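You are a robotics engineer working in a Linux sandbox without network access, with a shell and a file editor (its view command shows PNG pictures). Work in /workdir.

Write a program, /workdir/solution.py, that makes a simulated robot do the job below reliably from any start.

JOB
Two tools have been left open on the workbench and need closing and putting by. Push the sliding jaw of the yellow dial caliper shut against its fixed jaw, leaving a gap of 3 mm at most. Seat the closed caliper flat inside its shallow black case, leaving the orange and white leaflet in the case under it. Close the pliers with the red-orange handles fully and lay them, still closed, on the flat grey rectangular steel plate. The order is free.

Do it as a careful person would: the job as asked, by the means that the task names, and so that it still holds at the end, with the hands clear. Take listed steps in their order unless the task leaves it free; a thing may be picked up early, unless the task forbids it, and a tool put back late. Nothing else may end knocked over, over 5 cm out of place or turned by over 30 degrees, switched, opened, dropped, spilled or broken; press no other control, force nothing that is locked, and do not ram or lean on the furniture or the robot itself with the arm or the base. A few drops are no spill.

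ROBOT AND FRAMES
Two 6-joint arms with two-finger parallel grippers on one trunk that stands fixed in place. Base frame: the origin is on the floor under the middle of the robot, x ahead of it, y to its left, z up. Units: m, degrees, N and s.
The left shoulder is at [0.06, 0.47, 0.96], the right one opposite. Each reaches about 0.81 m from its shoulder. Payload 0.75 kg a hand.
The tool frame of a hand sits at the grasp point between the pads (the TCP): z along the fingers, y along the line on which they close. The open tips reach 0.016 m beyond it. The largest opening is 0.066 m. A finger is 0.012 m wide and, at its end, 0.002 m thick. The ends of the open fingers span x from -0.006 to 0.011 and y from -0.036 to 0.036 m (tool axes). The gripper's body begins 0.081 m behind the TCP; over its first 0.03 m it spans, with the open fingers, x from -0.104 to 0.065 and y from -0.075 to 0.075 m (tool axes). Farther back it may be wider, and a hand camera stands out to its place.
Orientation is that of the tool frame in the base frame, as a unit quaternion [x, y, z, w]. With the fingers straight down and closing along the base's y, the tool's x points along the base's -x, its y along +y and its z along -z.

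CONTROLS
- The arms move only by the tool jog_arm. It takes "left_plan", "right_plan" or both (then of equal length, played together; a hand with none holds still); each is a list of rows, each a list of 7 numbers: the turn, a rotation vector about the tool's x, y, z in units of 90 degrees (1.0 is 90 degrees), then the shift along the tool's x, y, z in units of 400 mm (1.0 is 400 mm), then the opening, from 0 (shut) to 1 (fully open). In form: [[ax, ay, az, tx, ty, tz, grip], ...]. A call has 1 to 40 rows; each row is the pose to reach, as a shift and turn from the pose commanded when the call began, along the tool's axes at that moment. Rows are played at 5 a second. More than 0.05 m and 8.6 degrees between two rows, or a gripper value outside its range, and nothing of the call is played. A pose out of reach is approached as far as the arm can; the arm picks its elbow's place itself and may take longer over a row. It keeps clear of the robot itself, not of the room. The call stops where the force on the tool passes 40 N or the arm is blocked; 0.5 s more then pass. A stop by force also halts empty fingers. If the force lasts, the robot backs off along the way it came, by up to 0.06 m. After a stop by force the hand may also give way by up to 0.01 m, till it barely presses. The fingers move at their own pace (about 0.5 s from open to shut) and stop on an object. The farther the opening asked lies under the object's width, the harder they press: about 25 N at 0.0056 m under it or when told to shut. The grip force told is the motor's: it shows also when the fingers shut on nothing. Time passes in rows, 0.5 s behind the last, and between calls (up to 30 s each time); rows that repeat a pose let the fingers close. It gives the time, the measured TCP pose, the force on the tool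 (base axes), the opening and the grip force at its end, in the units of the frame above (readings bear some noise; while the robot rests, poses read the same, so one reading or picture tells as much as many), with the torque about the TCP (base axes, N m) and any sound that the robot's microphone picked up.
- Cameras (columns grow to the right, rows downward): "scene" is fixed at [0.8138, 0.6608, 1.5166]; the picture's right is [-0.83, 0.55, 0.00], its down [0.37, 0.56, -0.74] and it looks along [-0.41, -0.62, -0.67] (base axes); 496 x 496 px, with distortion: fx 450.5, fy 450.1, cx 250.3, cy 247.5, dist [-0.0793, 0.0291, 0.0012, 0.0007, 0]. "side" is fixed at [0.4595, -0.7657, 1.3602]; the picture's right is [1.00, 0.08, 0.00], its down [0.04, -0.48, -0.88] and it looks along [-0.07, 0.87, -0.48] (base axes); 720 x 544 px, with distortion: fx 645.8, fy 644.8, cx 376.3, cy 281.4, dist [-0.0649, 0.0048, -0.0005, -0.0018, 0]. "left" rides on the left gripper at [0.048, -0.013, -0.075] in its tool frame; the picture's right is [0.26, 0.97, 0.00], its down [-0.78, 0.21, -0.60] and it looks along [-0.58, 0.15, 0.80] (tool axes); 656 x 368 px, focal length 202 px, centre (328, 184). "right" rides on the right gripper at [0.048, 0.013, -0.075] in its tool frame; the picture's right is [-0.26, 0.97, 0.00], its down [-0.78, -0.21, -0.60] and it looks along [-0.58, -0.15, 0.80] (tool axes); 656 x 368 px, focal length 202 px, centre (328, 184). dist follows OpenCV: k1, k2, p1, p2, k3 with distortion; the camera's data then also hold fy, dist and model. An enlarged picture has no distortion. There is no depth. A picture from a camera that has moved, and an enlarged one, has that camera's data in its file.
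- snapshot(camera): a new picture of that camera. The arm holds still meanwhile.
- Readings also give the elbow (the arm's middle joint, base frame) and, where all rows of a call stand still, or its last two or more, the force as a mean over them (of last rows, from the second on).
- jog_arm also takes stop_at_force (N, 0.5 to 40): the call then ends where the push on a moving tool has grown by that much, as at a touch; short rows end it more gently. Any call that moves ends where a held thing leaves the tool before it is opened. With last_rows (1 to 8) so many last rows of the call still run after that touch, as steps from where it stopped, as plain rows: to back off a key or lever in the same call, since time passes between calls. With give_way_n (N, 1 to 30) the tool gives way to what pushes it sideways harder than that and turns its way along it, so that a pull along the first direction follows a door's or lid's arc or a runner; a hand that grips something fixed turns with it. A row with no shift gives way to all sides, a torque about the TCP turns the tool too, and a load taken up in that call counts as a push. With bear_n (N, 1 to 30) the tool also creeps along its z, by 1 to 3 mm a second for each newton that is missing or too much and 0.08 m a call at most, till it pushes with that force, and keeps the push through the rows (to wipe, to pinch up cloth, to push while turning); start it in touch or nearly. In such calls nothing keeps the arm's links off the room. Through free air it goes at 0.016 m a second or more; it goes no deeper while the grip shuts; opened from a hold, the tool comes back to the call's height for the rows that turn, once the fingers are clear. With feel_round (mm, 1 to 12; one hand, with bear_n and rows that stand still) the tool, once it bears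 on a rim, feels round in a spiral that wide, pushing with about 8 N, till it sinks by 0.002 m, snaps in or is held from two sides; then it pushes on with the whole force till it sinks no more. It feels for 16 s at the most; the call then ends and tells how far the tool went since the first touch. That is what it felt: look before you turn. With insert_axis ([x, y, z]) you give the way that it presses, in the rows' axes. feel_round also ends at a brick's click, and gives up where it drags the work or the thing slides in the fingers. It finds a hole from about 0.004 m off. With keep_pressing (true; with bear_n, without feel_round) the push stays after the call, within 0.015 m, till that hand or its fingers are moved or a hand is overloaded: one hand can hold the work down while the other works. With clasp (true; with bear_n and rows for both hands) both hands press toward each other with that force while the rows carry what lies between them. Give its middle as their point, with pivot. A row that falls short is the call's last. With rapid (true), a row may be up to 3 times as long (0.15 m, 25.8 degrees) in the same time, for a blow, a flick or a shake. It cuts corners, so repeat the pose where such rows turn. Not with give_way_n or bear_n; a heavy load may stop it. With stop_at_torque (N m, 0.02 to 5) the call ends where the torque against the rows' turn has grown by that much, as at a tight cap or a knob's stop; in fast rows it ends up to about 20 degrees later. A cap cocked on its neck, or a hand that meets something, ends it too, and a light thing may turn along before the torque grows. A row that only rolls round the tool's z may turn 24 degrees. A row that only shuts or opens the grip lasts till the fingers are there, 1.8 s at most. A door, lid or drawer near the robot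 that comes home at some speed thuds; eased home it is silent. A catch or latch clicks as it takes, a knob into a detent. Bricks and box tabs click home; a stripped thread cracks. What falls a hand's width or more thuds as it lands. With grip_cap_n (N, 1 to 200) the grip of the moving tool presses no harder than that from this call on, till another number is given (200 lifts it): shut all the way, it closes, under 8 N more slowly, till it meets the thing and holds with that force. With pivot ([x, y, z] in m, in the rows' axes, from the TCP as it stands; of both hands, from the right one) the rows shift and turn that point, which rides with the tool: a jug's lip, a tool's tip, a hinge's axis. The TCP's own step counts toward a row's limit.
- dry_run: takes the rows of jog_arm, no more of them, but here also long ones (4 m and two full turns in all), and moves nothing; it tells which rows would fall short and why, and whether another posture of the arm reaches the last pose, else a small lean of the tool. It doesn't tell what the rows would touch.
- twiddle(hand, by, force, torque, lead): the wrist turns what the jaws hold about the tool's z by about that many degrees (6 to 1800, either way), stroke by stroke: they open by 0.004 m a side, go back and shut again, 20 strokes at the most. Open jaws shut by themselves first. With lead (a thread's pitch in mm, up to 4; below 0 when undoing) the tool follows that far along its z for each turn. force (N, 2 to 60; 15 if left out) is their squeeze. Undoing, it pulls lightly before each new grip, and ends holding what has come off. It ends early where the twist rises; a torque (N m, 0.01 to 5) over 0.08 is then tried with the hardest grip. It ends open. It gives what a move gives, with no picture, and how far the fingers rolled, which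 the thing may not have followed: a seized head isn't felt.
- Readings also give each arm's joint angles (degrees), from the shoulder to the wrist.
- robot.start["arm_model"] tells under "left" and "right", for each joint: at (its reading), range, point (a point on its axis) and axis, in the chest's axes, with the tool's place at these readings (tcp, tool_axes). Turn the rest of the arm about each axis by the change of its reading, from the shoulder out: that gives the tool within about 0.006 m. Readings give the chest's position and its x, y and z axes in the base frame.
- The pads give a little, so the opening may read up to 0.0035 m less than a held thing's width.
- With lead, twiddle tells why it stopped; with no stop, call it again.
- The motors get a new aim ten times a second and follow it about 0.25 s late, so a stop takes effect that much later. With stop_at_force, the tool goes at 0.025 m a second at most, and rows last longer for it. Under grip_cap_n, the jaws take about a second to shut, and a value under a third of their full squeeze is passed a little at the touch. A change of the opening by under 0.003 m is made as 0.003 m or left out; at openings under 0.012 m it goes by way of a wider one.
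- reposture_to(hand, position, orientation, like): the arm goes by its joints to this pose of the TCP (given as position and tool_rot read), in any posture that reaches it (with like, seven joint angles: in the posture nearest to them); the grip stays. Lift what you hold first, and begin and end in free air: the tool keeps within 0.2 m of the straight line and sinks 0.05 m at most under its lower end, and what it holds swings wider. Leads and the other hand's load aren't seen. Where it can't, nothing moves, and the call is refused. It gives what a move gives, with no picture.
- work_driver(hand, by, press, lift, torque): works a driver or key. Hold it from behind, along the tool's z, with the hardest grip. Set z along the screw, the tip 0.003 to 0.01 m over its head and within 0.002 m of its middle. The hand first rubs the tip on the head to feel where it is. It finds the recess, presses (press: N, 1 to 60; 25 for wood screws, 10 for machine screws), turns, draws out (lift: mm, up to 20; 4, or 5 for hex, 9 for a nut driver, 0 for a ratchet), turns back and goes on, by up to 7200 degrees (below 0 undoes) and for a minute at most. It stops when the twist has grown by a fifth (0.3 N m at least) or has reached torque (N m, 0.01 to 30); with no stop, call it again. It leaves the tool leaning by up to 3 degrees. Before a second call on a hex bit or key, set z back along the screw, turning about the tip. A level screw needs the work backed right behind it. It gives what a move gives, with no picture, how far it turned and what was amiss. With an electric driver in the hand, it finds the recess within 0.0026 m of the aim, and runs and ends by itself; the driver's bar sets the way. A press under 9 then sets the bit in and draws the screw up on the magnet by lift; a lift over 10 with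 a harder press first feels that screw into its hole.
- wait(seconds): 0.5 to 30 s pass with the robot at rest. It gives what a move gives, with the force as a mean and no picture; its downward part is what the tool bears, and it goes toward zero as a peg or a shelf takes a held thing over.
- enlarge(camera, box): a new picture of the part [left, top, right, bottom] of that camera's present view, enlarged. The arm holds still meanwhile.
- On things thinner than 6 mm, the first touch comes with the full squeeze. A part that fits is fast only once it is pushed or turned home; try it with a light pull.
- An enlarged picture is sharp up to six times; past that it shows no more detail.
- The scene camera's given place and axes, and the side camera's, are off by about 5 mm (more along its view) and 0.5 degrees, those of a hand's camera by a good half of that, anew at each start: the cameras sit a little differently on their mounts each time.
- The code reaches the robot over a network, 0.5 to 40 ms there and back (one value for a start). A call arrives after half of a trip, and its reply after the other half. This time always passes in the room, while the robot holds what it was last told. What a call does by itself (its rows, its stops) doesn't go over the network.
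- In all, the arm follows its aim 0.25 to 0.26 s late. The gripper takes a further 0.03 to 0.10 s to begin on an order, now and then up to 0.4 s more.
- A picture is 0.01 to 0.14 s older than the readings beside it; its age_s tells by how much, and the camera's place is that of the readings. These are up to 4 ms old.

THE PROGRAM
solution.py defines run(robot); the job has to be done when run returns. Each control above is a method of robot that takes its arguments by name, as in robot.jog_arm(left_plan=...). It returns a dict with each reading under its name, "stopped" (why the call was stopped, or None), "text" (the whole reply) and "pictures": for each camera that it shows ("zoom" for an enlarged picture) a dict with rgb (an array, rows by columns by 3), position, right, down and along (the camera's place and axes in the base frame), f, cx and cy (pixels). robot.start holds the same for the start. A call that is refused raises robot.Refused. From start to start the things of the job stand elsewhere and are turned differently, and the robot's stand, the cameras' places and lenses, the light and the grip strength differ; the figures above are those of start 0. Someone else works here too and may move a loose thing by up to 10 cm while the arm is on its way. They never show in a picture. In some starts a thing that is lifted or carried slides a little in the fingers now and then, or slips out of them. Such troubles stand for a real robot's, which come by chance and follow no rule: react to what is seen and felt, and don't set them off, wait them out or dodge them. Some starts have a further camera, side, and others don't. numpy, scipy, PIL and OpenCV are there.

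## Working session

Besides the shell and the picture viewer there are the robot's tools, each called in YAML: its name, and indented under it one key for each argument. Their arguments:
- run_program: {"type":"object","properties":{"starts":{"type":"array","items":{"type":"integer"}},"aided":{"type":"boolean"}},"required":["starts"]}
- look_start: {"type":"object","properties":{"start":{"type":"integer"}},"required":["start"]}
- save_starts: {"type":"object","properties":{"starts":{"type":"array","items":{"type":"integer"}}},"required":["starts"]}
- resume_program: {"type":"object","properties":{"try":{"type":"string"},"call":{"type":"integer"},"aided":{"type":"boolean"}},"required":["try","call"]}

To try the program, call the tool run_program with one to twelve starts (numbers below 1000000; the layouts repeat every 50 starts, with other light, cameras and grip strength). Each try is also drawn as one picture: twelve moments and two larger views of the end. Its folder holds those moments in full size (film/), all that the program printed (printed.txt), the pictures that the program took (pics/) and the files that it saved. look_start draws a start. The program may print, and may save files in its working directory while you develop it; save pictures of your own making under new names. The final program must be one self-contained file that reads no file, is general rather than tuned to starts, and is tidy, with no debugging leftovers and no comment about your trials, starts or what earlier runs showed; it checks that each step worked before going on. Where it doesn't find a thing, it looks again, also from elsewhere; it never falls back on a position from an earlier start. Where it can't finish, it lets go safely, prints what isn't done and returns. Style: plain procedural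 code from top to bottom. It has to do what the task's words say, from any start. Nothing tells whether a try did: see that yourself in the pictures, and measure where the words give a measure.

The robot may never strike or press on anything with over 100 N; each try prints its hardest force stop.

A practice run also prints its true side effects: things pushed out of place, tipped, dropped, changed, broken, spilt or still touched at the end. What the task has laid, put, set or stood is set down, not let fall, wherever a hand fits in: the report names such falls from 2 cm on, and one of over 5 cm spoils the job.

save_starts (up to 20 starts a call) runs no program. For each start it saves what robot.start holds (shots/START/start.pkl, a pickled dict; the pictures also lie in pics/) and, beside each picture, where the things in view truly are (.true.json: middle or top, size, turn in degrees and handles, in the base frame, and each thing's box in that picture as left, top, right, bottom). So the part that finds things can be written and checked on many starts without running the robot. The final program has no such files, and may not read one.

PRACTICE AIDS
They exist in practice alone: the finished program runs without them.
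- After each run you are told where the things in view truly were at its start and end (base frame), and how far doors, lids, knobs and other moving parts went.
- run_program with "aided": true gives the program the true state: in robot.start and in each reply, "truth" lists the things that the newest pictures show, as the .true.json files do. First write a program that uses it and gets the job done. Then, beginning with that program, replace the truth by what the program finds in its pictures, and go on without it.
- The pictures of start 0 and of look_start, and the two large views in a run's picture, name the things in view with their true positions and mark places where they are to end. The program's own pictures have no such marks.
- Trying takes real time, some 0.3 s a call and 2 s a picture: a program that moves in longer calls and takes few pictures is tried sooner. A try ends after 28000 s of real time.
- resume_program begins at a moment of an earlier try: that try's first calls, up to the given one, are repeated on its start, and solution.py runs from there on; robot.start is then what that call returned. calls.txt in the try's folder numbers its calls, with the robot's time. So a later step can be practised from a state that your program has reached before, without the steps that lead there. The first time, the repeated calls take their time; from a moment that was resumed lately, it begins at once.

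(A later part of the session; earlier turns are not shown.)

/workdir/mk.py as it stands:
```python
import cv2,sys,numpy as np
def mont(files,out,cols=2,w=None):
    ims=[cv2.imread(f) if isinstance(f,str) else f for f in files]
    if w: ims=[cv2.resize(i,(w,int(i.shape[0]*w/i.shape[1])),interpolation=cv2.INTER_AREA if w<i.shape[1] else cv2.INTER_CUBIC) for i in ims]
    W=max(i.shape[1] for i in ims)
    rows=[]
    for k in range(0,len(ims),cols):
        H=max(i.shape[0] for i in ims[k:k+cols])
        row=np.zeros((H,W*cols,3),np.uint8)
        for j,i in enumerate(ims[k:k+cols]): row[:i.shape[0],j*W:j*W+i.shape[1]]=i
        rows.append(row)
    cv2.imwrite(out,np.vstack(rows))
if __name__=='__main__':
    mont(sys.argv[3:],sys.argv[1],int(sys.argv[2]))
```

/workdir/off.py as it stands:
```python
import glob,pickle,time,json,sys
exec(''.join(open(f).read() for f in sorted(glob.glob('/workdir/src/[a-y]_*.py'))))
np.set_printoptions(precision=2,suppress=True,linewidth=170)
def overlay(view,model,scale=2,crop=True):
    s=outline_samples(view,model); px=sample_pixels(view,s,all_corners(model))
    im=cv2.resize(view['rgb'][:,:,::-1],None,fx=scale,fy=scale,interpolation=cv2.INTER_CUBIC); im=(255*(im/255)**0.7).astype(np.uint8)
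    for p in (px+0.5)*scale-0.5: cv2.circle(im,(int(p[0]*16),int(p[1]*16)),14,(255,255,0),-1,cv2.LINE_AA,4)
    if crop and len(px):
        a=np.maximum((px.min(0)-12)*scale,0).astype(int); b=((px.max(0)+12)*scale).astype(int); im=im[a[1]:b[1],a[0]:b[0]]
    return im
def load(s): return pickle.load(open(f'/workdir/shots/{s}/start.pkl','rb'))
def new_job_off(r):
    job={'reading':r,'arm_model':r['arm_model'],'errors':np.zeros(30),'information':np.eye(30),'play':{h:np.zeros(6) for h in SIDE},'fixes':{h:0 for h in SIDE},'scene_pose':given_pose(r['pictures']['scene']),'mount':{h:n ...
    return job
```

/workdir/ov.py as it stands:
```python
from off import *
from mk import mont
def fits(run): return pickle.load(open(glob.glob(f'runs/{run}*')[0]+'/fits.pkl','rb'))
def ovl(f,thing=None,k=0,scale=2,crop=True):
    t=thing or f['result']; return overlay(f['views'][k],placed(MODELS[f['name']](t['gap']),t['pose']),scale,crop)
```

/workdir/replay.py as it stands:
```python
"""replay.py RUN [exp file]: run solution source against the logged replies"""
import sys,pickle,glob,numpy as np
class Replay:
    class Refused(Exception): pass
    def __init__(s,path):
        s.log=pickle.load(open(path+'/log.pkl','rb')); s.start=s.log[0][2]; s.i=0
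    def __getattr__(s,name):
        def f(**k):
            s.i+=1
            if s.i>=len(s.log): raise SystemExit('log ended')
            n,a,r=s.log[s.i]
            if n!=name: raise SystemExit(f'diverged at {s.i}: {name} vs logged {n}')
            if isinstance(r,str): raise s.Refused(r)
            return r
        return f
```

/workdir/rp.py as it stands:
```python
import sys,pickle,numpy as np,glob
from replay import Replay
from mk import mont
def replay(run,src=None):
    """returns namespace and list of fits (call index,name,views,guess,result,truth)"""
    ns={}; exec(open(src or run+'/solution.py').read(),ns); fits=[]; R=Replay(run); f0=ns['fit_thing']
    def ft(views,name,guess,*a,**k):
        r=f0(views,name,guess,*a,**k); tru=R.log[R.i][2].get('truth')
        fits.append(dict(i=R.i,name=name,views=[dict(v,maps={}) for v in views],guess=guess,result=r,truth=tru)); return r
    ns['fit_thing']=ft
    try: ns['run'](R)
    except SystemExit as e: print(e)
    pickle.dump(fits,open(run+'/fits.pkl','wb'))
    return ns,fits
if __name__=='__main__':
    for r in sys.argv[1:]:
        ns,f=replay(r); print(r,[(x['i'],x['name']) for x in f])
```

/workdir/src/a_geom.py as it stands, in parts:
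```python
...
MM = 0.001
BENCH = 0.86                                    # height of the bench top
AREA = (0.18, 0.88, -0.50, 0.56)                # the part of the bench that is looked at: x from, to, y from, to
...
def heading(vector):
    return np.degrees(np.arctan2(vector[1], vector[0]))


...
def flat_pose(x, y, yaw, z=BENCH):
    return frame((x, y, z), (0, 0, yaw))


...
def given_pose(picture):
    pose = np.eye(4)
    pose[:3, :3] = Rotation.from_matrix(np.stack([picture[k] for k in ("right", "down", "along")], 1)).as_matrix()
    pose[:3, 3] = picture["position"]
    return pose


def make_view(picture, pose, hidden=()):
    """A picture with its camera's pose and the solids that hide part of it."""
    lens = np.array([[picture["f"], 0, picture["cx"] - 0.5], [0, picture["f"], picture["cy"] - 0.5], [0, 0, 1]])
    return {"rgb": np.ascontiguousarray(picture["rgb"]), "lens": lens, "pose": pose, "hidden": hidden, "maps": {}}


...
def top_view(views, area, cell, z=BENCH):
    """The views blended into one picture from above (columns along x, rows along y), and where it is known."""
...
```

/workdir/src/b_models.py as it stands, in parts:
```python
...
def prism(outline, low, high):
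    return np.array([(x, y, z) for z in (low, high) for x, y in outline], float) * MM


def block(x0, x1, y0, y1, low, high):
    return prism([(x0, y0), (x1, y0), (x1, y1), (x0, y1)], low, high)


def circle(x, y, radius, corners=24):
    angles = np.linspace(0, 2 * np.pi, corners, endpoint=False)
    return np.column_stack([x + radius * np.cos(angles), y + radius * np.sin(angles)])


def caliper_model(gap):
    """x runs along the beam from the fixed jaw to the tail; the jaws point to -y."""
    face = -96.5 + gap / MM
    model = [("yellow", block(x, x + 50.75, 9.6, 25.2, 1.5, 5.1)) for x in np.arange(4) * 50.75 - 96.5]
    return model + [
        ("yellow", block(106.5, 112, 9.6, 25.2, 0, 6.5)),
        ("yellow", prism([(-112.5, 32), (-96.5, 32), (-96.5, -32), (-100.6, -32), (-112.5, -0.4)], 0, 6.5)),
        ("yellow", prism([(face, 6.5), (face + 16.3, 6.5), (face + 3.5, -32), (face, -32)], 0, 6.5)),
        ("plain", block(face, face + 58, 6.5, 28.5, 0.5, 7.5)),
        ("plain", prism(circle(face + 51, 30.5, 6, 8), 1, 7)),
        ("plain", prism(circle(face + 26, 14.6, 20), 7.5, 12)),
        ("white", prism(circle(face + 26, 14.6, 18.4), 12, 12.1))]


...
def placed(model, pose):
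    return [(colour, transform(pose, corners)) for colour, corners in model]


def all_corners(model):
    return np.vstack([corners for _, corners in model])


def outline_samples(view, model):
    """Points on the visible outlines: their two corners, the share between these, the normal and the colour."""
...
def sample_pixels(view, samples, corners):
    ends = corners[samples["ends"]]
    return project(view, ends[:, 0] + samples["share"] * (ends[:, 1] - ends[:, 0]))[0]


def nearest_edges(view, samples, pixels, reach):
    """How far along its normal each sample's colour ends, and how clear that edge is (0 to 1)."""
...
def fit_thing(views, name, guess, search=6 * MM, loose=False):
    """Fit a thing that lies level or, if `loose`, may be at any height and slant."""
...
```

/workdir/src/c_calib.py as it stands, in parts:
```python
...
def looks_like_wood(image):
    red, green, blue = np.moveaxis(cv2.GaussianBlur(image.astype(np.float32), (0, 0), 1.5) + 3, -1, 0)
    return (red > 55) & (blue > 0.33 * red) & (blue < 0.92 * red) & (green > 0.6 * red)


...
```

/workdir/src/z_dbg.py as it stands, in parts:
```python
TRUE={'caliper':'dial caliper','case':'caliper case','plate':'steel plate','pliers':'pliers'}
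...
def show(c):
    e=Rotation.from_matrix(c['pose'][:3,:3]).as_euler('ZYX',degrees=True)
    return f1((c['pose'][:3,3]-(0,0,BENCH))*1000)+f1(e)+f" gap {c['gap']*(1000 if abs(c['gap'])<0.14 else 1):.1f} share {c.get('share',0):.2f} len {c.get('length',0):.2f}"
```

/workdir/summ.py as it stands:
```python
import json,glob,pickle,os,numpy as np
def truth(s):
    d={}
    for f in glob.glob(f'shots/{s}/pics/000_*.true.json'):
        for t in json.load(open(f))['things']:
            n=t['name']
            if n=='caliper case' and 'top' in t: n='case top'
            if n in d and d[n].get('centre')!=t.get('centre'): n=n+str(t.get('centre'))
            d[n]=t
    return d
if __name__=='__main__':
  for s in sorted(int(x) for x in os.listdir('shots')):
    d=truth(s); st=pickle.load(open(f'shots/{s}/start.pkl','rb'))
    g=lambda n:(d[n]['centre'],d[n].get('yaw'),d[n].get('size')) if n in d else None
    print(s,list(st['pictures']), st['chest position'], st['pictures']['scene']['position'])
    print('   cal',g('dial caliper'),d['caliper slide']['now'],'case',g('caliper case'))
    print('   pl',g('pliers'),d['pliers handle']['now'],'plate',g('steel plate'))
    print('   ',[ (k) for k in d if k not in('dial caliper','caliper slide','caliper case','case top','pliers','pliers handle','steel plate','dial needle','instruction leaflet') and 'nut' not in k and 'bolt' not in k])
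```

```bash
cd /workdir && cut -c1-150 runs/010_start2/notes.txt | grep -v "  up \|carry" | sed 's/ F \[/ F[/; s/ open.*//' | head -120
```

```text
find caliper 0.894 [363.5 -193.6 -0.0][-81.7 0.0 0.0] gap 60.0 share 1.00 len 0.69
find case 0.772 [494.3 -216.9 -0.0][90.7 -0.0 -0.0] gap 0.0 share 0.73 len 0.72
state caliper 135 0.06
plan 0.00444 right (180, 10) [497.3 -216.9 4.5][90.7 -0.0 -0.0] gap 0.0 share 0.00 len 0.00
 45 hover    [375.7 -181.4 83.3]  lag [4.6 2.4 -2.1] F[-12  -9  -2]
close caliper [364.0 -194.9 -0.0][-81.5 -0.0 0.0] gap 59.5 share 0.93 len 0.49
        truth [0.364, -0.197, 0.863] -82 0 0.06
 48 hover    [379.2 -178.5 36.4]  lag [-1.9 -2.5 -7.6] F[2 1 6]
close caliper [363.7 -194.6 -0.0][-84.8 -0.0 0.0] gap 58.5 share 0.10 len 0.43
        truth [0.388, -0.264, 0.863] -84 0 0.06
 51
 52 risen    [373.7 -182.6 56.7]  lag [2.5 1.2 13.9] F[ 0  0 -9]
close caliper [363.1 -193.5 -0.0][-83.9 0.0 0.0] gap 59.6 share 0.09 len 0.48
        truth [0.388, -0.264, 0.863] -84 0 0.06
refind caliper [359.7 -193.7 -0.0][-83.9 0.0 0.0] gap 59.3 share 0.08 len 0.69
find caliper 0.943 [387.7 -261.7 -0.0][-84.3 -0.0 0.0] gap 60.0 share 0.98 len 0.70
refind case [494.8 -217.7 -0.0][90.7 -0.0 -0.0] gap 0.0 share 0.72 len 0.71
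state caliper 107 0.06
plan 0.00444 right (0, 10) [497.8 -217.7 4.5][90.7 -0.0 -0.0] gap 0.0 share 0.00 len 0.00
 62 hover    [400.3 -247.9 83.2]  lag [3.2 -1.7 -3.5] F[-13  -9  -4]
close caliper [387.9 -261.5 -0.0][-83.8 -0.0 0.0] gap 60.6 share 1.00 len 0.49
        truth [0.388, -0.264, 0.863] -84 0 0.06
 65 hover    [401.4 -248.4 36.8]  lag [0.3 -2.7 -8.0] F[2 2 6]
close caliper [387.7 -261.7 -0.0][-83.9 -0.0 0.0] gap 60.4 share 0.97 len 0.45
        truth [0.388, -0.264, 0.863] -84 0 0.06
 68   sink   [401.7 -250.7 29.5] err [0.5 0.4 28.7][0.1 -0.3 0.0] lag [-0.2 -2.3 -7.5] F[1 2 7]
 69   sink   [401.6 -250.4 22.2] err [0.4 0.7 21.4][0.0 -0.1 0.1] lag [-0.5 -2.9 -7.2] F[2 2 6]
 70   sink   [401.5 -250.9 15.7] err [0.3 0.2 14.8][0.0 -0.1 0.3] lag [-0.6 -2.9 -7.6] F[1 3 6]
 71   sink   [401.9 -251.5 9.8] err [0.7 -0.4 8.9][-0.1 0.1 -0.0] lag [-1.2 -2.5 -6.6] F[2 2 6]
 72   sink   [401.9 -251.9 7.0] err [0.7 -0.8 6.1][-0.1 0.1 -0.1] lag [-1.7 -1.9 -6.8] F[2 2 7]
 73   sink   [401.6 -251.8 4.5] err [0.3 -0.7 3.7][-0.1 0.2 -0.3] lag [-1.9 -1.4 -6.5] F[2 2 7]
 74   sink   [401.7 -251.6 2.7] err [0.4 -0.5 1.9][-0.1 0.2 -0.3] lag [-2.3 -1.2 -6.9] F[1 0 6]
 75   sink   [402.8 -251.6 1.6] err [1.6 -0.5 0.8][-0.2 -0.3 -0.2] lag [-3.6 -1.0 -8.1] F[11  7 14]
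 76   sink   [403.0 -251.5 1.7] err [1.7 -0.4 0.9][-0.1 -0.5 -0.1] lag [-4.8 -0.8 -10.4] F[10  6 16]
 77   sink   [402.8 -251.3 1.9] err [1.6 -0.2 1.0][0.0 -0.6 0.2] lag [-4.9 -0.8 -12.7] F[ 8  5 19]
 77 touched  [402.8 -251.3 1.9] err [1.6 -0.2 1.0][0.0 -0.6 0.2] lag [-4.9 -0.8 -12.7] F[ 8  5 19]
 83 gripped  [400.2 -251.2 6.5] err [-1.1 -0.1 5.7][-0.3 0.5 0.0] lag [1.5 1.2 3.3] F[-5 -2  0]
 84 pressed  [402.2 -249.3 5.4] err [1.0 1.9 4.6][0.7 -0.9 0.0] lag [-4.2 -2.7 -16.2] F[ 4  6 24]
 85 slid     [396.7 -189.7 5.6]  lag [-5.7 2.5 -16.4] F[-11 -15  14]
close caliper [390.0 -261.2 -0.0][-84.1 0.0 0.0] gap -0.4 share 0.94 len 0.44
        truth [0.389, -0.262, 0.864] -85 0 -0
 88 lifted   [389.9 -190.2 58.1]  lag [0.6 2.7 15.9] F[  0   0 -10]
held caliper [499.8 -219.4 59.7][90.1 0.6 -0.6] gap -0.1 share 0.90 len 0.64
        truth [0.501, -0.22, 0.922] 90 2 0
target [493.6 -218.2 -0.0][90.7 0.0 0.0] gap 0.0 share 0.67 len 0.70
        truth [0.494, -0.219, 0.865] -90 0 
 99 above    [483.3 -285.9 29.2] err [0.1 0.2 0.4][0.2 0.1 0.0] lag [-1.7 -1.2 -7.5] F[3 2 5]
held caliper [496.2 -218.1 25.1][90.7 0.3 0.8] gap 0.0 share 0.87 len 0.63
        truth [0.498, -0.218, 0.889] 91 2 0
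target [492.9 -218.0 -0.0][89.9 0.0 0.0] gap 0.0 share 0.67 len 0.80
        truth [0.494, -0.219, 0.865] -90 0 
103   sink   [483.1 -286.9 22.8] err [1.4 -0.9 15.1][-0.3 0.5 0.2] lag [-2.6 -0.5 -8.0] F[3 1 5]
104   sink   [481.9 -286.2 16.6] err [0.3 -0.2 8.9][0.1 0.3 -0.2] lag [-2.4 -0.6 -6.8] F[3 1 6]
105   sink   [482.8 -286.4 14.7] err [1.2 -0.4 7.0][0.0 -0.1 -0.0] lag [-3.4 -0.2 -7.9] F[3 0 6]
106   sink   [481.7 -286.1 12.4] err [0.1 -0.1 4.7][0.0 -0.1 -0.0] lag [-3.1 -0.3 -7.9] F[3 0 6]
107   sink   [481.4 -286.5 10.9] err [-0.3 -0.5 3.1][-0.1 -0.2 -0.0] lag [-2.8 0.1 -8.6] F[5 1 9]
108   sink   [481.2 -286.0 9.9] err [-0.5 0.0 2.1][-0.1 -0.2 -0.0] lag [-2.3 -0.0 -9.8] F[-5 -3  7]
109   sink   [481.3 -285.9 9.8] err [-0.4 0.1 2.0][-0.1 -0.2 -0.0] lag [-2.1 -0.1 -11.9] F[-6 -3 10]
110   sink   [481.7 -285.5 9.8] err [0.0 0.5 2.0][0.0 -0.2 -0.2] lag [-2.4 -0.6 -14.1] F[-5 -2 14]
110 touched  [481.7 -285.5 9.8] err [0.0 0.5 2.0][0.0 -0.2 -0.2] lag [-2.4 -0.6 -14.1] F[-5 -2 14]
held caliper [494.5 -216.6 2.4][90.1 1.1 -1.1] gap 1.0 share 0.86 len 0.62
        truth [0.498, -0.218, 0.869] 90 2 0.0005
target [492.6 -216.9 -0.0][89.9 0.0 -0.0] gap 0.0 share 0.51 len 0.78
        truth [0.494, -0.219, 0.865] -90 0 
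114
116 risen    [473.7 -285.6 31.0]  lag [3.0 0.9 16.7] F[  0   0 -10]
close caliper [493.0 -217.5 4.5][89.8 0.0 0.0] gap 0.5 share 0.86 len 0.52
        truth [0.496, -0.218, 0.867] 89 0 0.0005
find pliers 0.92 [451.2 123.3 0.0][43.4 0.0 0.0] gap 29.8 share 0.90 len 0.53
find plate 0.689 [696.6 229.4 -0.0][71.4 0.0 -0.0] gap 0.0 share 0.95 len 0.53
state pliers 232 29.8
plan 3.67 left (0, 42) [717.4 195.3 6.0][-58.6 -0.0 -0.0] gap 0.0 share 0.00 len 0.00
127 hover    [426.7 100.6 90.6]  lag [2.5 0.2 -4.1] F[-10  18  -3]
close pliers [451.0 123.4 0.0][43.8 0.0 0.0] gap 30.0 share 0.91 len 0.17
        truth [0.452, 0.122, 0.866] 58 0 30
130 hover    [431.3 101.7 41.8]  lag [-0.1 1.8 -10.6] F[-1  0  5]
close pliers [449.5 122.7 0.0][43.7 0.0 0.0] gap 30.9 share 0.98 len 0.34
        truth [0.452, 0.122, 0.866] 58 0 30
133   sink   [429.4 102.7 32.1] err [0.1 -0.6 28.9][0.1 -0.2 -0.1] lag [0.1 2.0 -7.9] F[-10  15   1]
134   sink   [429.6 102.5 26.7] err [0.4 -0.8 23.5][0.2 -0.2 0.2] lag [-0.3 2.7 -9.4] F[ 1 -4  5]
135   sink   [429.5 102.2 20.5] err [0.3 -1.1 17.3][-0.2 0.2 -0.1] lag [-0.4 3.4 -10.3] F[ 1 -4  5]
136   sink   [428.7 103.4 13.7] err [-0.5 0.1 10.5][-0.2 0.2 0.0] lag [0.1 3.0 -9.3] F[ 1 -3  6]
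137   sink   [429.3 103.1 10.1] err [0.1 -0.2 6.9][-0.2 0.2 -0.1] lag [-0.1 3.1 -9.2] F[ 1 -2  4]
138   sink   [429.6 104.5 7.2] err [0.4 1.2 4.0][-0.1 -0.2 0.4] lag [-0.5 1.9 -8.6] F[ 2 -3  5]
139   sink   [429.6 104.5 4.3] err [0.4 1.2 1.1][0.1 0.0 0.3] lag [-0.7 1.1 -8.0] F[-4  5  4]
140   sink   [429.8 104.4 4.3] err [0.6 1.1 1.1][0.1 -0.1 0.3] lag [-1.2 0.4 -10.1] F[-6 11  6]
141   sink   [430.0 104.3 4.3] err [0.8 1.0 1.1][0.2 -0.2 0.2] lag [-1.6 0.3 -12.3] F[-6  8  7]
142   sink   [430.2 104.2 4.2] err [1.0 0.9 1.0][0.1 -0.3 0.2] lag [-1.8 0.2 -14.4] F[-8  8 10]
142 touched  [430.2 104.2 4.2] err [1.0 0.9 1.0][0.1 -0.3 0.2] lag [-1.8 0.2 -14.4] F[-8  8 10]
143 gripped  [431.0 102.3 4.1] err [1.8 -1.0 0.9][0.3 -0.7 -0.6] lag [-2.5 2.0 -14.2] F[-3  3 10]
close pliers [461.9 131.8 0.0][43.4 0.0 -0.0] gap -98.3 share 0.96 len 0.30
        truth [0.464, 0.131, 0.866] 43 0 -0
147 lifted   [426.2 105.9 62.3]  lag [1.8 -0.3 20.3] F[  0  -1 -10]
held pliers [719.6 195.8 53.5][-58.2 1.7 -2.5] gap -0.3 share 0.93 len 0.62
        truth [0.72, 0.195, 0.92] -58 1 -0
target [697.9 229.7 -0.0][71.3 -0.0 -0.0] gap 0.0 share 0.75 len 0.70
        truth [0.698, 0.23, 0.863] -109 0 
156 above    [695.6 232.0 19.8] err [-1.1 -0.1 -11.8][0.2 1.4 -0.6] lag [1.8 0.4 19.2] F[27 -4 -3]
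held pliers [716.6 194.7 17.5][-59.8 0.4 -1.0] gap -0.4 share 0.89 len 0.61
        truth [0.718, 0.195, 0.882] -60 0 -0
target [697.9 229.6 -0.0][71.3 -0.0 0.0] gap 0.0 share 0.83 len 0.66
        truth [0.698, 0.23, 0.863] -109 0 
160   sink   [696.1 234.1 11.3] err [-1.0 1.8 2.3][0.1 0.6 -0.1] lag [2.2 -1.5 24.5] F[33 -5 -4]
161   sink   [696.7 232.6 11.8] err [-0.4 0.2 2.8][0.0 0.3 -0.1] lag [2.2 -1.3 21.9] F[21 -3 -4]
162   sink   [696.9 232.6 11.8] err [-0.2 0.3 2.8][0.1 0.2 -0.0] lag [2.2 -1.4 19.7] F[ 6 -1 -5]
163   sink   [697.3 232.2 11.8] err [0.2 -0.1 2.8][0.0 -0.1 -0.2] lag [1.8 -1.1 17.4] F[28 -4  0]
164   sink   [697.7 232.2 12.0] err [0.6 -0.1 3.0][0.0 -0.3 -0.3] lag [1.5 -1.1 15.0] F[19 -3 -2]
165   sink   [698.2 232.1 12.2] err [1.1 -0.2 3.2][-0.1 -0.4 -0.1] lag [0.9 -1.0 12.7] F[24 -3  0]
166   sink   [698.5 232.0 12.4] err [1.4 -0.3 3.4][-0.3 -0.7 0.0] lag [0.4 -0.9 10.4] F[28 -4  2]
167   sink   [698.7 231.8 12.5] err [1.6 -0.5 3.5][-0.3 -0.9 -0.0] lag [0.0 -0.7 8.1] F[15 -1  1]
168   sink   [699.1 231.7 12.5] err [2.0 -0.6 3.5][-0.3 -1.0 -0.1] lag [-0.6 -0.5 5.9] F[-4  1 -2]
169   sink   [698.7 231.7 12.4] err [1.6 -0.6 3.4][-0.3 -0.9 -0.0] lag [-0.6 -0.4 3.8] F[15 -2  2]
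170   sink   [698.8 231.7 12.4] err [1.7 -0.6 3.4][-0.3 -1.0 0.1] lag [-1.0 -0.3 1.7] F[15 -2  4]
171   sink   [699.0 231.8 11.3] err [1.9 -0.5 2.3][-0.6 -1.1 0.3] lag [-1.5 -0.4 0.6] F[24 -2  5]
172   sink   [697.1 232.9 11.4] err [0.0 0.5 2.4][-0.3 -0.2 0.2] lag [-0.9 -1.0 -1.7] F[-18   3   0]
173   sink   [696.9 233.0 11.3] err [-0.2 0.7 2.3][-0.1 -0.1 0.1] lag [-0.7 -1.2 -3.8] F[-7  2  2]
174   sink   [696.9 233.1 11.3] err [-0.2 0.7 2.3][-0.0 -0.2 0.0] lag [-0.6 -1.3 -6.0] F[-2  2  5]
175   sink   [697.1 232.9 11.4] err [-0.0 0.6 2.4][0.0 -0.4 -0.1] lag [-0.7 -1.4 -8.3] F[1 2 5]
176   sink   [697.7 232.4 11.4] err [0.6 0.1 2.4][0.0 -0.7 -0.2] lag [-1.3 -1.0 -10.5] F[0 2 8]
177   sink   [698.2 232.2 11.5] err [1.1 -0.1 2.5][-0.2 -0.7 -0.1] lag [-1.9 -0.9 -12.7] F[-5  2  7]
```

```bash
cd /workdir && for r in runs/010_*; do grep "touched" $r/notes.txt | cut -c1-100; done; python rp.py runs/008_start1 runs/010_start2 > /dev/null & python rp.py runs/010_start3 runs/010_start13 >/dev/null; wait
cat > t_shape3.py <<'EOF'
from ov import *
def model(gap,p):
    face=-96.5+gap/MM
    y0,y1,bt,bb,jt,dx,dy,dr,dz,x0,jy,jy1,x1=np.array([9.6,25.2,5.1,1.5,6.5,26,14.6,18.4,12,-112.5,-32,32,112])+p
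    m=[("yellow",block(x,x+50.75,y0,y1,bb,bt)) for x in np.arange(4)*50.75-96.5]
    return m+[("yellow",block(106.5,x1,y0,y1,0,jt)),
        ("yellow",prism([(x0,jy1),(-96.5,jy1),(-96.5,jy),(-100.6,jy),(x0,-0.4)],0,jt)),
        ("yellow",prism([(face,6.5),(face+16.3,6.5),(face+3.5,jy),(face,jy)],0,jt)),
        ("plain",block(face,face+58,6.5,28.5,0.5,7.5)),("plain",prism(circle(face+51,30.5,6,8),1,7)),
        ("plain",prism(circle(face+dx,dy,20),7.5,dz)),("white",prism(circle(face+dx,dy,dr),dz,dz+.1))]
names='y0 y1 bt bb jt dx dy dr dz x0 jy jy1 x1'.split(); NP=len(names)
D=[]
for k,run in enumerate(('008_start1','009_start1','010_start2','010_start3','010_start13')):
    for f in fits(run):
        if f['name']=='caliper' and len(f['views'])==1 and f['result']['share']>0.85 and f['truth']:
            T={t['name']:t for t in f['truth']}
            if 'dial caliper' in T and T['dial caliper']['centre'][2]<0.8645 and T['dial caliper']['tilt']==0:
                P=f['result']['pose']; hand=f['views'][0]['rgb'].shape[1]==656
                D.append(dict(v=f['views'][0],x=np.array([*P[:2,3],heading(P[:,0])]),gap=T['caliper slide']['now'],run=max(k-1,0),hand=hand))
print(len(D),sum(d['hand'] for d in D))
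p=np.zeros(NP); zr=np.zeros(4)
for it in range(8):
    n=NP+4+3*len(D); H=np.zeros((n,n)); g=np.zeros(n); tot=[]
    for k,d in enumerate(D):
        def B(u): return placed(model(d['gap'],p+u[:NP]),flat_pose(*(d['x']+u[NP+1:]*(MM,MM,1)),z=BENCH+(zr[d['run']]+u[NP])*MM*d['hand']))
        m=B(np.zeros(NP+4)); v=d['v']; s=outline_samples(v,m); px=sample_pixels(v,s,all_corners(m))
        miss,w=nearest_edges(v,s,px,6 if it<2 else 3)
        J=np.column_stack([((sample_pixels(v,s,all_corners(B(0.05*u)))-px)*s['normal']).sum(1)/0.05 for u in np.eye(NP+4)])
        w=w/(1+(miss/(3 if it<2 else 0.8))**2)**2*0.1; idx=list(range(NP))+[NP+d['run']]+[NP+4+3*k+j for j in range(3)]
        H[np.ix_(idx,idx)]+=J.T*w@J; g[idx]+=J.T@(w*miss); tot.append(np.median(abs(miss)))
    pr=np.r_[np.full(NP,1/1.5**2),np.full(4,1/1.0**2),np.full(3*len(D),1e-3)]; cur=np.r_[p,zr,np.zeros(3*len(D))]
    st=np.linalg.solve(H+np.diag(pr),g-pr*cur); p+=st[:NP]; zr+=st[NP:NP+4]
    for k,d in enumerate(D): d['x']=d['x']+st[NP+4+3*k:][:3]*(MM,MM,1)
    print(np.mean(tot).round(3),zr)
sd=np.sqrt(np.diag(np.linalg.inv(H+np.diag(pr))))
print({n:(round(a,2),round(b,2)) for n,a,b in zip(names,(np.array([9.6,25.2,5.1,1.5,6.5,26,14.6,18.4,12,-112.5,-32,32,112])+p).tolist(),sd.tolist())})
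EOF
python t_shape3.py
```

```text
 61 touched  [362.0 -164.3 1.6] err [0.7 0.3 0.3][0.1 -0.1 0.5] lag [-2.9 -1.9 -12.6] F [10 10 18] o
 97 touched  [344.2 45.3 9.8] err [0.2 1.5 0.1][0.3 0.1 -0.1] lag [-0.5 -2.1 -16.7] F [ -8 -13  10] 
129 touched  [382.6 336.4 2.4] err [0.5 0.1 0.5][0.1 -0.2 0.1] lag [-2.5 -1.3 -8.5] F [-4  2 12] ope
165 touched  [664.4 280.4 6.9] err [2.7 -0.8 -2.6][-0.2 -1.1 -0.1] lag [-2.5 2.1 -11.5] F [0 1 9] op
 77 touched  [402.8 -251.3 1.9] err [1.6 -0.2 1.0][0.0 -0.6 0.2] lag [-4.9 -0.8 -12.7] F [ 8  5 19] 
110 touched  [481.7 -285.5 9.8] err [0.0 0.5 2.0][0.0 -0.2 -0.2] lag [-2.4 -0.6 -14.1] F [-5 -2 14] 
142 touched  [430.2 104.2 4.2] err [1.0 0.9 1.0][0.1 -0.3 0.2] lag [-1.8 0.2 -14.4] F [-8  8 10] ope
178 touched  [698.8 231.8 11.4] err [1.7 -0.6 2.4][-0.3 -0.9 -0.0] lag [-2.6 -0.5 -14.7] F [-8  4  8
 60 touched  [368.3 -173.8 1.3] err [0.3 0.7 0.5][-0.1 -0.1 0.2] lag [-0.8 -3.6 -12.3] F [-3 -1 15] 
 94 touched  [484.3 -232.0 9.9] err [0.7 0.9 1.2][0.4 -0.3 -0.2] lag [-2.2 -2.0 -13.1] F [ 1 -1 13] 
127 touched  [367.7 232.2 3.7] err [0.3 0.3 0.6][-0.2 -0.4 0.1] lag [-3.8 2.1 -10.9] F [-4  5 13] op
156 touched  [714.8 266.6 10.0] err [1.7 1.1 1.2][0.1 -0.8 0.1] lag [-3.4 -0.6 -11.1] F [14  2 13] o
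27 21
0.467 [0.77 0.53 0.18 0.34]
0.268 [0.99 0.65 0.16 0.43]
0.259 [ 0.72  0.29 -0.04  0.26]
0.243 [ 0.6   0.13 -0.13  0.23]
0.239 [ 0.54  0.06 -0.17  0.22]
0.232 [ 0.51  0.03 -0.2   0.21]
0.229 [ 0.5   0.01 -0.22  0.21]
0.225 [ 0.49  0.   -0.24  0.2 ]
{'y0': (9.24, 0.46), 'y1': (25.81, 0.46), 'bt': (3.8, 0.5), 'bb': (2.28, 0.47), 'jt': (5.63, 0.33), 'dx': (25.9, 0.15), 'dy': (14.53, 0.45), 'dr': (18.39, 0.08), 'dz': (11.41, 0.29), 'x0': (-112.61, 0.25), 'jy': (-32.27, 0.54), 'jy1': (32.14, 0.52), 'x1': (112.19, 0.44)}
```

```bash
cd /workdir && python - <<'EOF'
s=open('src/b_models.py').read()
s=s.replace("block(x, x + 50.75, 9.6, 25.2, 1.5, 5.1)","block(x, x + 50.75, 9.3, 25.8, 2.2, 3.9)")
s=s.replace("block(106.5, 112, 9.6, 25.2, 0, 6.5)","block(106.5, 112.2, 9.3, 25.8, 0, 5.7)")
s=s.replace("[(-112.5, 32), (-96.5, 32), (-96.5, -32), (-100.6, -32), (-112.5, -0.4)], 0, 6.5)","[(-112.5, 32.2), (-96.5, 32.2), (-96.5, -32.2), (-100.6, -32.2), (-112.5, -0.4)], 0, 5.7)")
s=s.replace("(face + 3.5, -32), (face, -32)], 0, 6.5)","(face + 3.5, -32.2), (face, -32.2)], 0, 5.7)")
s=s.replace("14.6, 20), 7.5, 12)","14.6, 20), 7.5, 11.4)").replace("14.6, 18.4), 12, 12.1)","14.6, 18.4), 11.4, 11.5)")
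open('src/b_models.py','w').write(s)
EOF
cat > t_loose.py <<'EOF'
from ov import *
exec(open('src/z_dbg.py').read())
name=sys.argv[1]
for run in sys.argv[2:]:
    for f in fits(run):
        if f['name']==name and f['views'][0]['rgb'].shape[1]==656 and f['result']['share']>0.8:
            T={t['name']:t for t in f['truth']}; t=T.get(TRUE[name],{})
            r=fit_thing(f['views'],name,f['guess'],8*MM,loose=True)
            print(run[4:],f['i'],len(f['views']),show(r),'|',t.get('centre'),t.get('yaw'),t.get('tilt'))
EOF
python t_loose.py caliper 009 010_start2 010_start3 010_start13
```

```text
 47 1 [392.9 -138.0 1.6][-84.2 -1.5 -0.6] gap 62.7 share 0.99 len 0.57 | [0.391, -0.136, 0.863] -84.0 0
 50 1 [392.8 -138.3 2.2][-84.3 -1.4 -0.5] gap 62.4 share 0.98 len 0.47 | [0.391, -0.136, 0.863] -84.0 0
 73 1 [399.2 -129.0 2.4][-84.4 -1.1 -0.3] gap 0.3 share 1.00 len 0.25 | [0.397, -0.126, 0.863] -84.0 0
 76 1 [400.0 -123.7 2.4][-84.4 -1.1 -0.4] gap 0.4 share 0.99 len 0.25 | [0.397, -0.121, 0.863] -84.0 0
 79 1 [399.3 -117.4 2.2][-84.8 -1.0 -0.2] gap 0.4 share 0.99 len 0.25 | [0.397, -0.114, 0.863] -84.0 0
 87 1 [550.7 -169.8 57.0][90.4 4.2 -1.6] gap -1.2 share 0.94 len 0.24 | [0.548, -0.168, 0.92] 90.0 4
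 92 1 [552.4 -162.2 29.6][85.1 0.6 -3.8] gap -0.6 share 0.98 len 0.24 | [0.549, -0.16, 0.891] 85.0 4
 103 1 [553.5 -159.3 7.9][85.8 -0.4 0.5] gap 1.1 share 0.98 len 0.23 | [0.551, -0.156, 0.87] 86.0 1
 107 1 [553.5 -162.3 8.8][85.4 -2.4 1.0] gap 2.8 share 0.94 len 0.27 | [0.551, -0.156, 0.87] 86.0 1
start2 47 1 [363.5 -192.8 0.9][-81.7 -1.0 -0.2] gap 61.7 share 0.99 len 0.49 | [0.364, -0.197, 0.863] -82.0 0
start2 64 1 [387.7 -259.1 0.2][-83.9 -1.2 0.6] gap 63.4 share 0.99 len 0.47 | [0.388, -0.264, 0.863] -84.0 0
start2 67 1 [387.9 -263.3 0.1][-84.0 0.3 0.3] gap 59.0 share 0.98 len 0.45 | [0.388, -0.264, 0.863] -84.0 0
start2 87 1 [389.6 -260.4 -1.6][-84.2 2.2 0.3] gap -0.7 share 0.97 len 0.43 | [0.389, -0.262, 0.864] -85.0 0
start2 96 2 [500.3 -218.8 58.8][90.3 -0.5 -1.3] gap 1.2 share 0.94 len 0.65 | [0.501, -0.22, 0.922] 90.0 2
start2 102 2 [496.4 -218.0 25.5][90.7 0.1 -0.0] gap 0.4 share 0.88 len 0.63 | [0.498, -0.218, 0.889] 91.0 2
start2 113 2 [494.6 -216.6 2.3][90.2 1.3 -1.2] gap 1.2 share 0.88 len 0.62 | [0.498, -0.218, 0.869] 90.0 2
start2 118 1 [493.2 -217.3 2.7][89.8 0.0 -0.0] gap 1.2 share 0.87 len 0.52 | [0.496, -0.218, 0.867] 89.0 0
start3 47 1 [357.9 -189.7 -0.3][-70.3 0.5 0.3] gap 58.5 share 1.00 len 0.49 | [0.355, -0.187, 0.863] -70.0 0
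start3 50 1 [358.3 -191.2 -0.8][-70.4 0.4 -0.0] gap 57.6 share 1.00 len 0.46 | [0.355, -0.187, 0.863] -70.0 0
start3 71 1 [359.3 -183.7 -2.6][-70.5 3.0 0.2] gap -0.9 share 0.95 len 0.44 | [0.357, -0.182, 0.864] -70.0 0
start3 80 2 [498.3 -169.8 54.9][89.5 1.7 0.1] gap 0.7 share 0.90 len 0.45 | [0.496, -0.166, 0.92] 90.0 1
start3 85 2 [497.8 -167.4 27.2][89.8 0.5 -0.2] gap 0.5 share 0.90 len 0.44 | [0.496, -0.164, 0.893] 91.0 3
start3 97 2 [497.8 -165.6 0.5][90.1 3.1 -2.3] gap 1.4 share 0.94 len 0.44 | [0.497, -0.164, 0.868] 90.0 2
start3 102 1 [497.1 -166.9 3.4][89.6 2.0 -0.2] gap 1.0 share 0.94 len 0.52 | [0.496, -0.164, 0.867] 90.0 0
start13 48 1 [345.5 -169.7 -0.1][-99.7 -1.1 -0.2] gap 61.9 share 0.94 len 0.43 | [0.35, -0.172, 0.863] -100.0 0
start13 51 1 [344.6 -175.6 0.1][-100.0 1.1 0.2] gap 55.2 share 0.96 len 0.43 | [0.35, -0.172, 0.863] -100.0 0
start13 71 1 [346.7 -167.5 -1.5][-99.9 1.6 0.5] gap -0.7 share 0.89 len 0.42 | [0.352, -0.168, 0.863] -100.0 0
start13 81 2 [362.7 110.3 65.6][87.5 -0.2 1.1] gap 1.1 share 0.94 len 0.70 | [0.369, 0.11, 0.929] 87.0 1
start13 87 2 [360.0 111.3 25.3][87.8 0.3 -0.0] gap 1.0 share 0.92 len 0.71 | [0.365, 0.111, 0.889] 88.0 1
start13 100 2 [361.8 111.9 4.7][87.6 0.5 -1.5] gap 1.7 share 0.91 len 0.70 | [0.367, 0.111, 0.868] 87.0 1
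start13 104 1 [361.3 112.0 2.9][87.7 1.9 -0.2] gap 1.4 share 0.92 len 0.51 | [0.367, 0.111, 0.868] 87.0 0
```

```bash
cd /workdir && cat > t_top.py <<'EOF'
from off import *
from mk import mont
def undist(c):
    K=np.array([[c['f'],0,c['cx']-.5],[0,c['fy'],c['cy']-.5],[0,0,1]]); K2=K.copy();K2[1,1]=c['f']
    return dict(c,rgb=cv2.undistort(c['rgb'],K,np.array(c['dist']),None,K2))
def rawview(s,cam='scene'):
    c=undist(load(s)['pictures'][cam]); return make_view(c,given_pose(c))
if __name__=='__main__':
    ims=[]
    for s in map(int,sys.argv[2:]):
        im,k=top_view([rawview(s,sys.argv[1])],AREA,2*MM,BENCH+0.006)
        im=np.ascontiguousarray(im[:,:,::-1].astype(np.uint8)); cv2.putText(im,str(s),(5,20),0,0.7,(0,255,0),2); ims.append(im)
    mont(ims,'v/a.png',4)
EOF
python t_top.py scene 0 22 24 27 33 14 17 31
```

```text
(no output)
```

View /workdir/v/a.png

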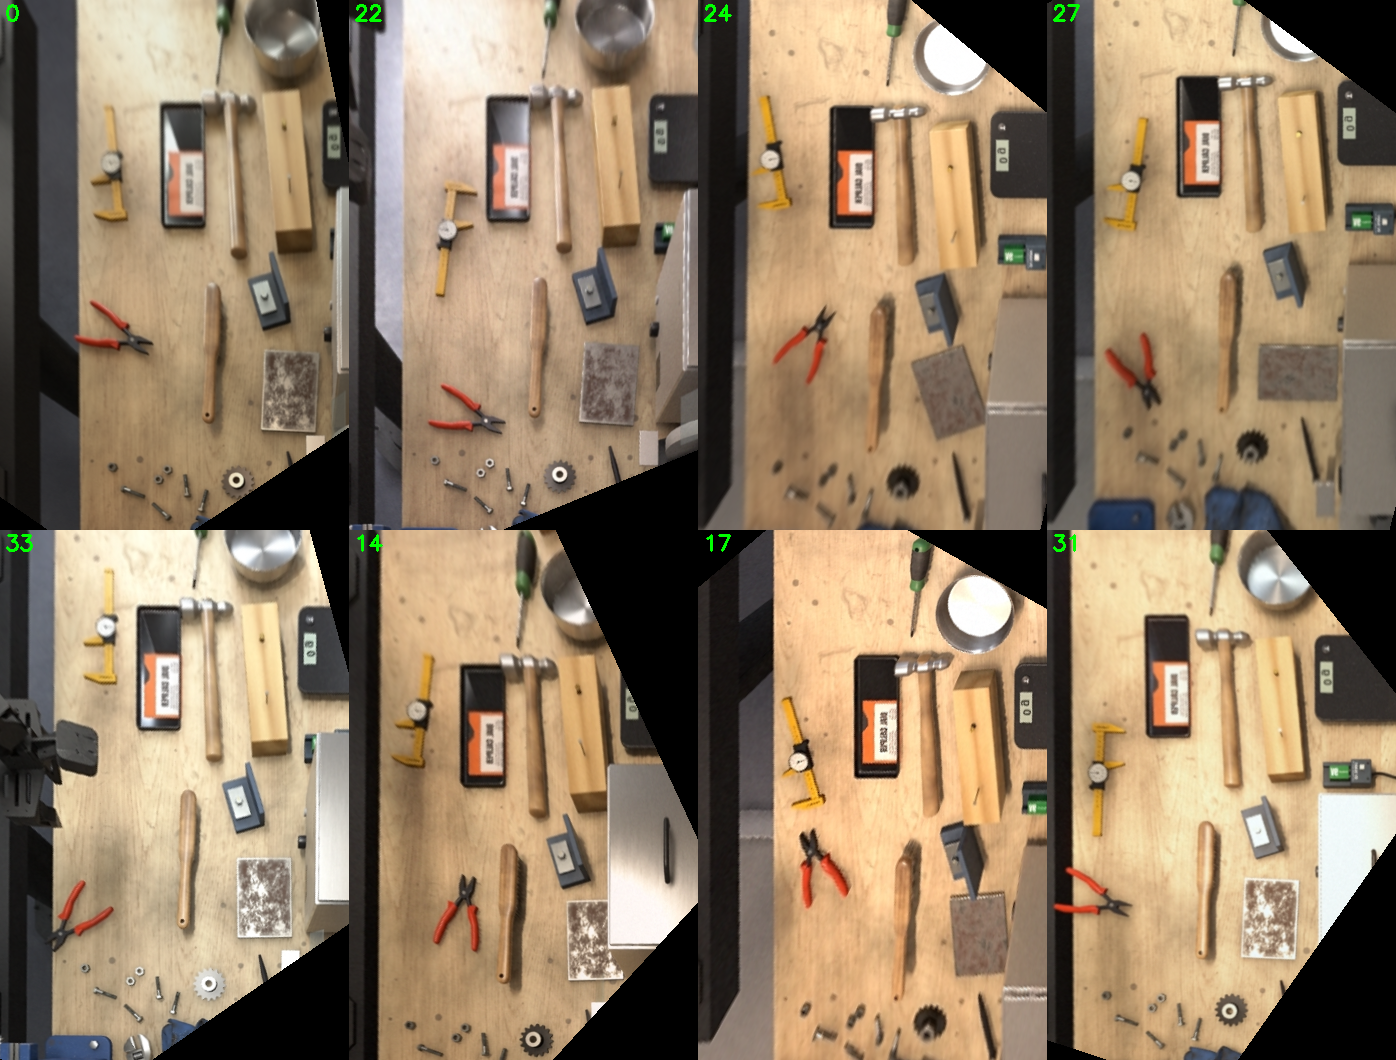

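```bash
cd /workdir && cat > t_feat.py <<'EOF'
from t_top import *
from summ import truth
ims=[]
for s in (0,14,17,24,31,22):
    im,k=top_view([rawview(s)],AREA,2*MM,BENCH+0.006)
    wood=np.median(im[k&looks_like_wood(im)],axis=0)
    r,g,b=np.moveaxis((im+4)/(wood+4),-1,0)
    bluer=np.log(b/r); lum=np.log((r+g+b)/3)
    rg=np.log(r/g)
    hp=lambda a:np.abs(cv2.GaussianBlur(a,(0,0),0.8)-cv2.GaussianBlur(a,(0,0),3))
    tex=cv2.medianBlur(cv2.GaussianBlur(hp(rg).astype(np.float32),(0,0),1.5),5)
    sl=np.s_[230:530,150:350]
    ims+=[im[:,:,::-1].astype(np.uint8)[sl]]+[cv2.cvtColor(np.clip(a,0,255).astype(np.uint8),cv2.COLOR_GRAY2BGR)[sl] for a in (bluer*500+50,tex*10000)]
mont(ims,'v/a.png',6)
EOF
python t_feat.py
```

```text
(no output)
```

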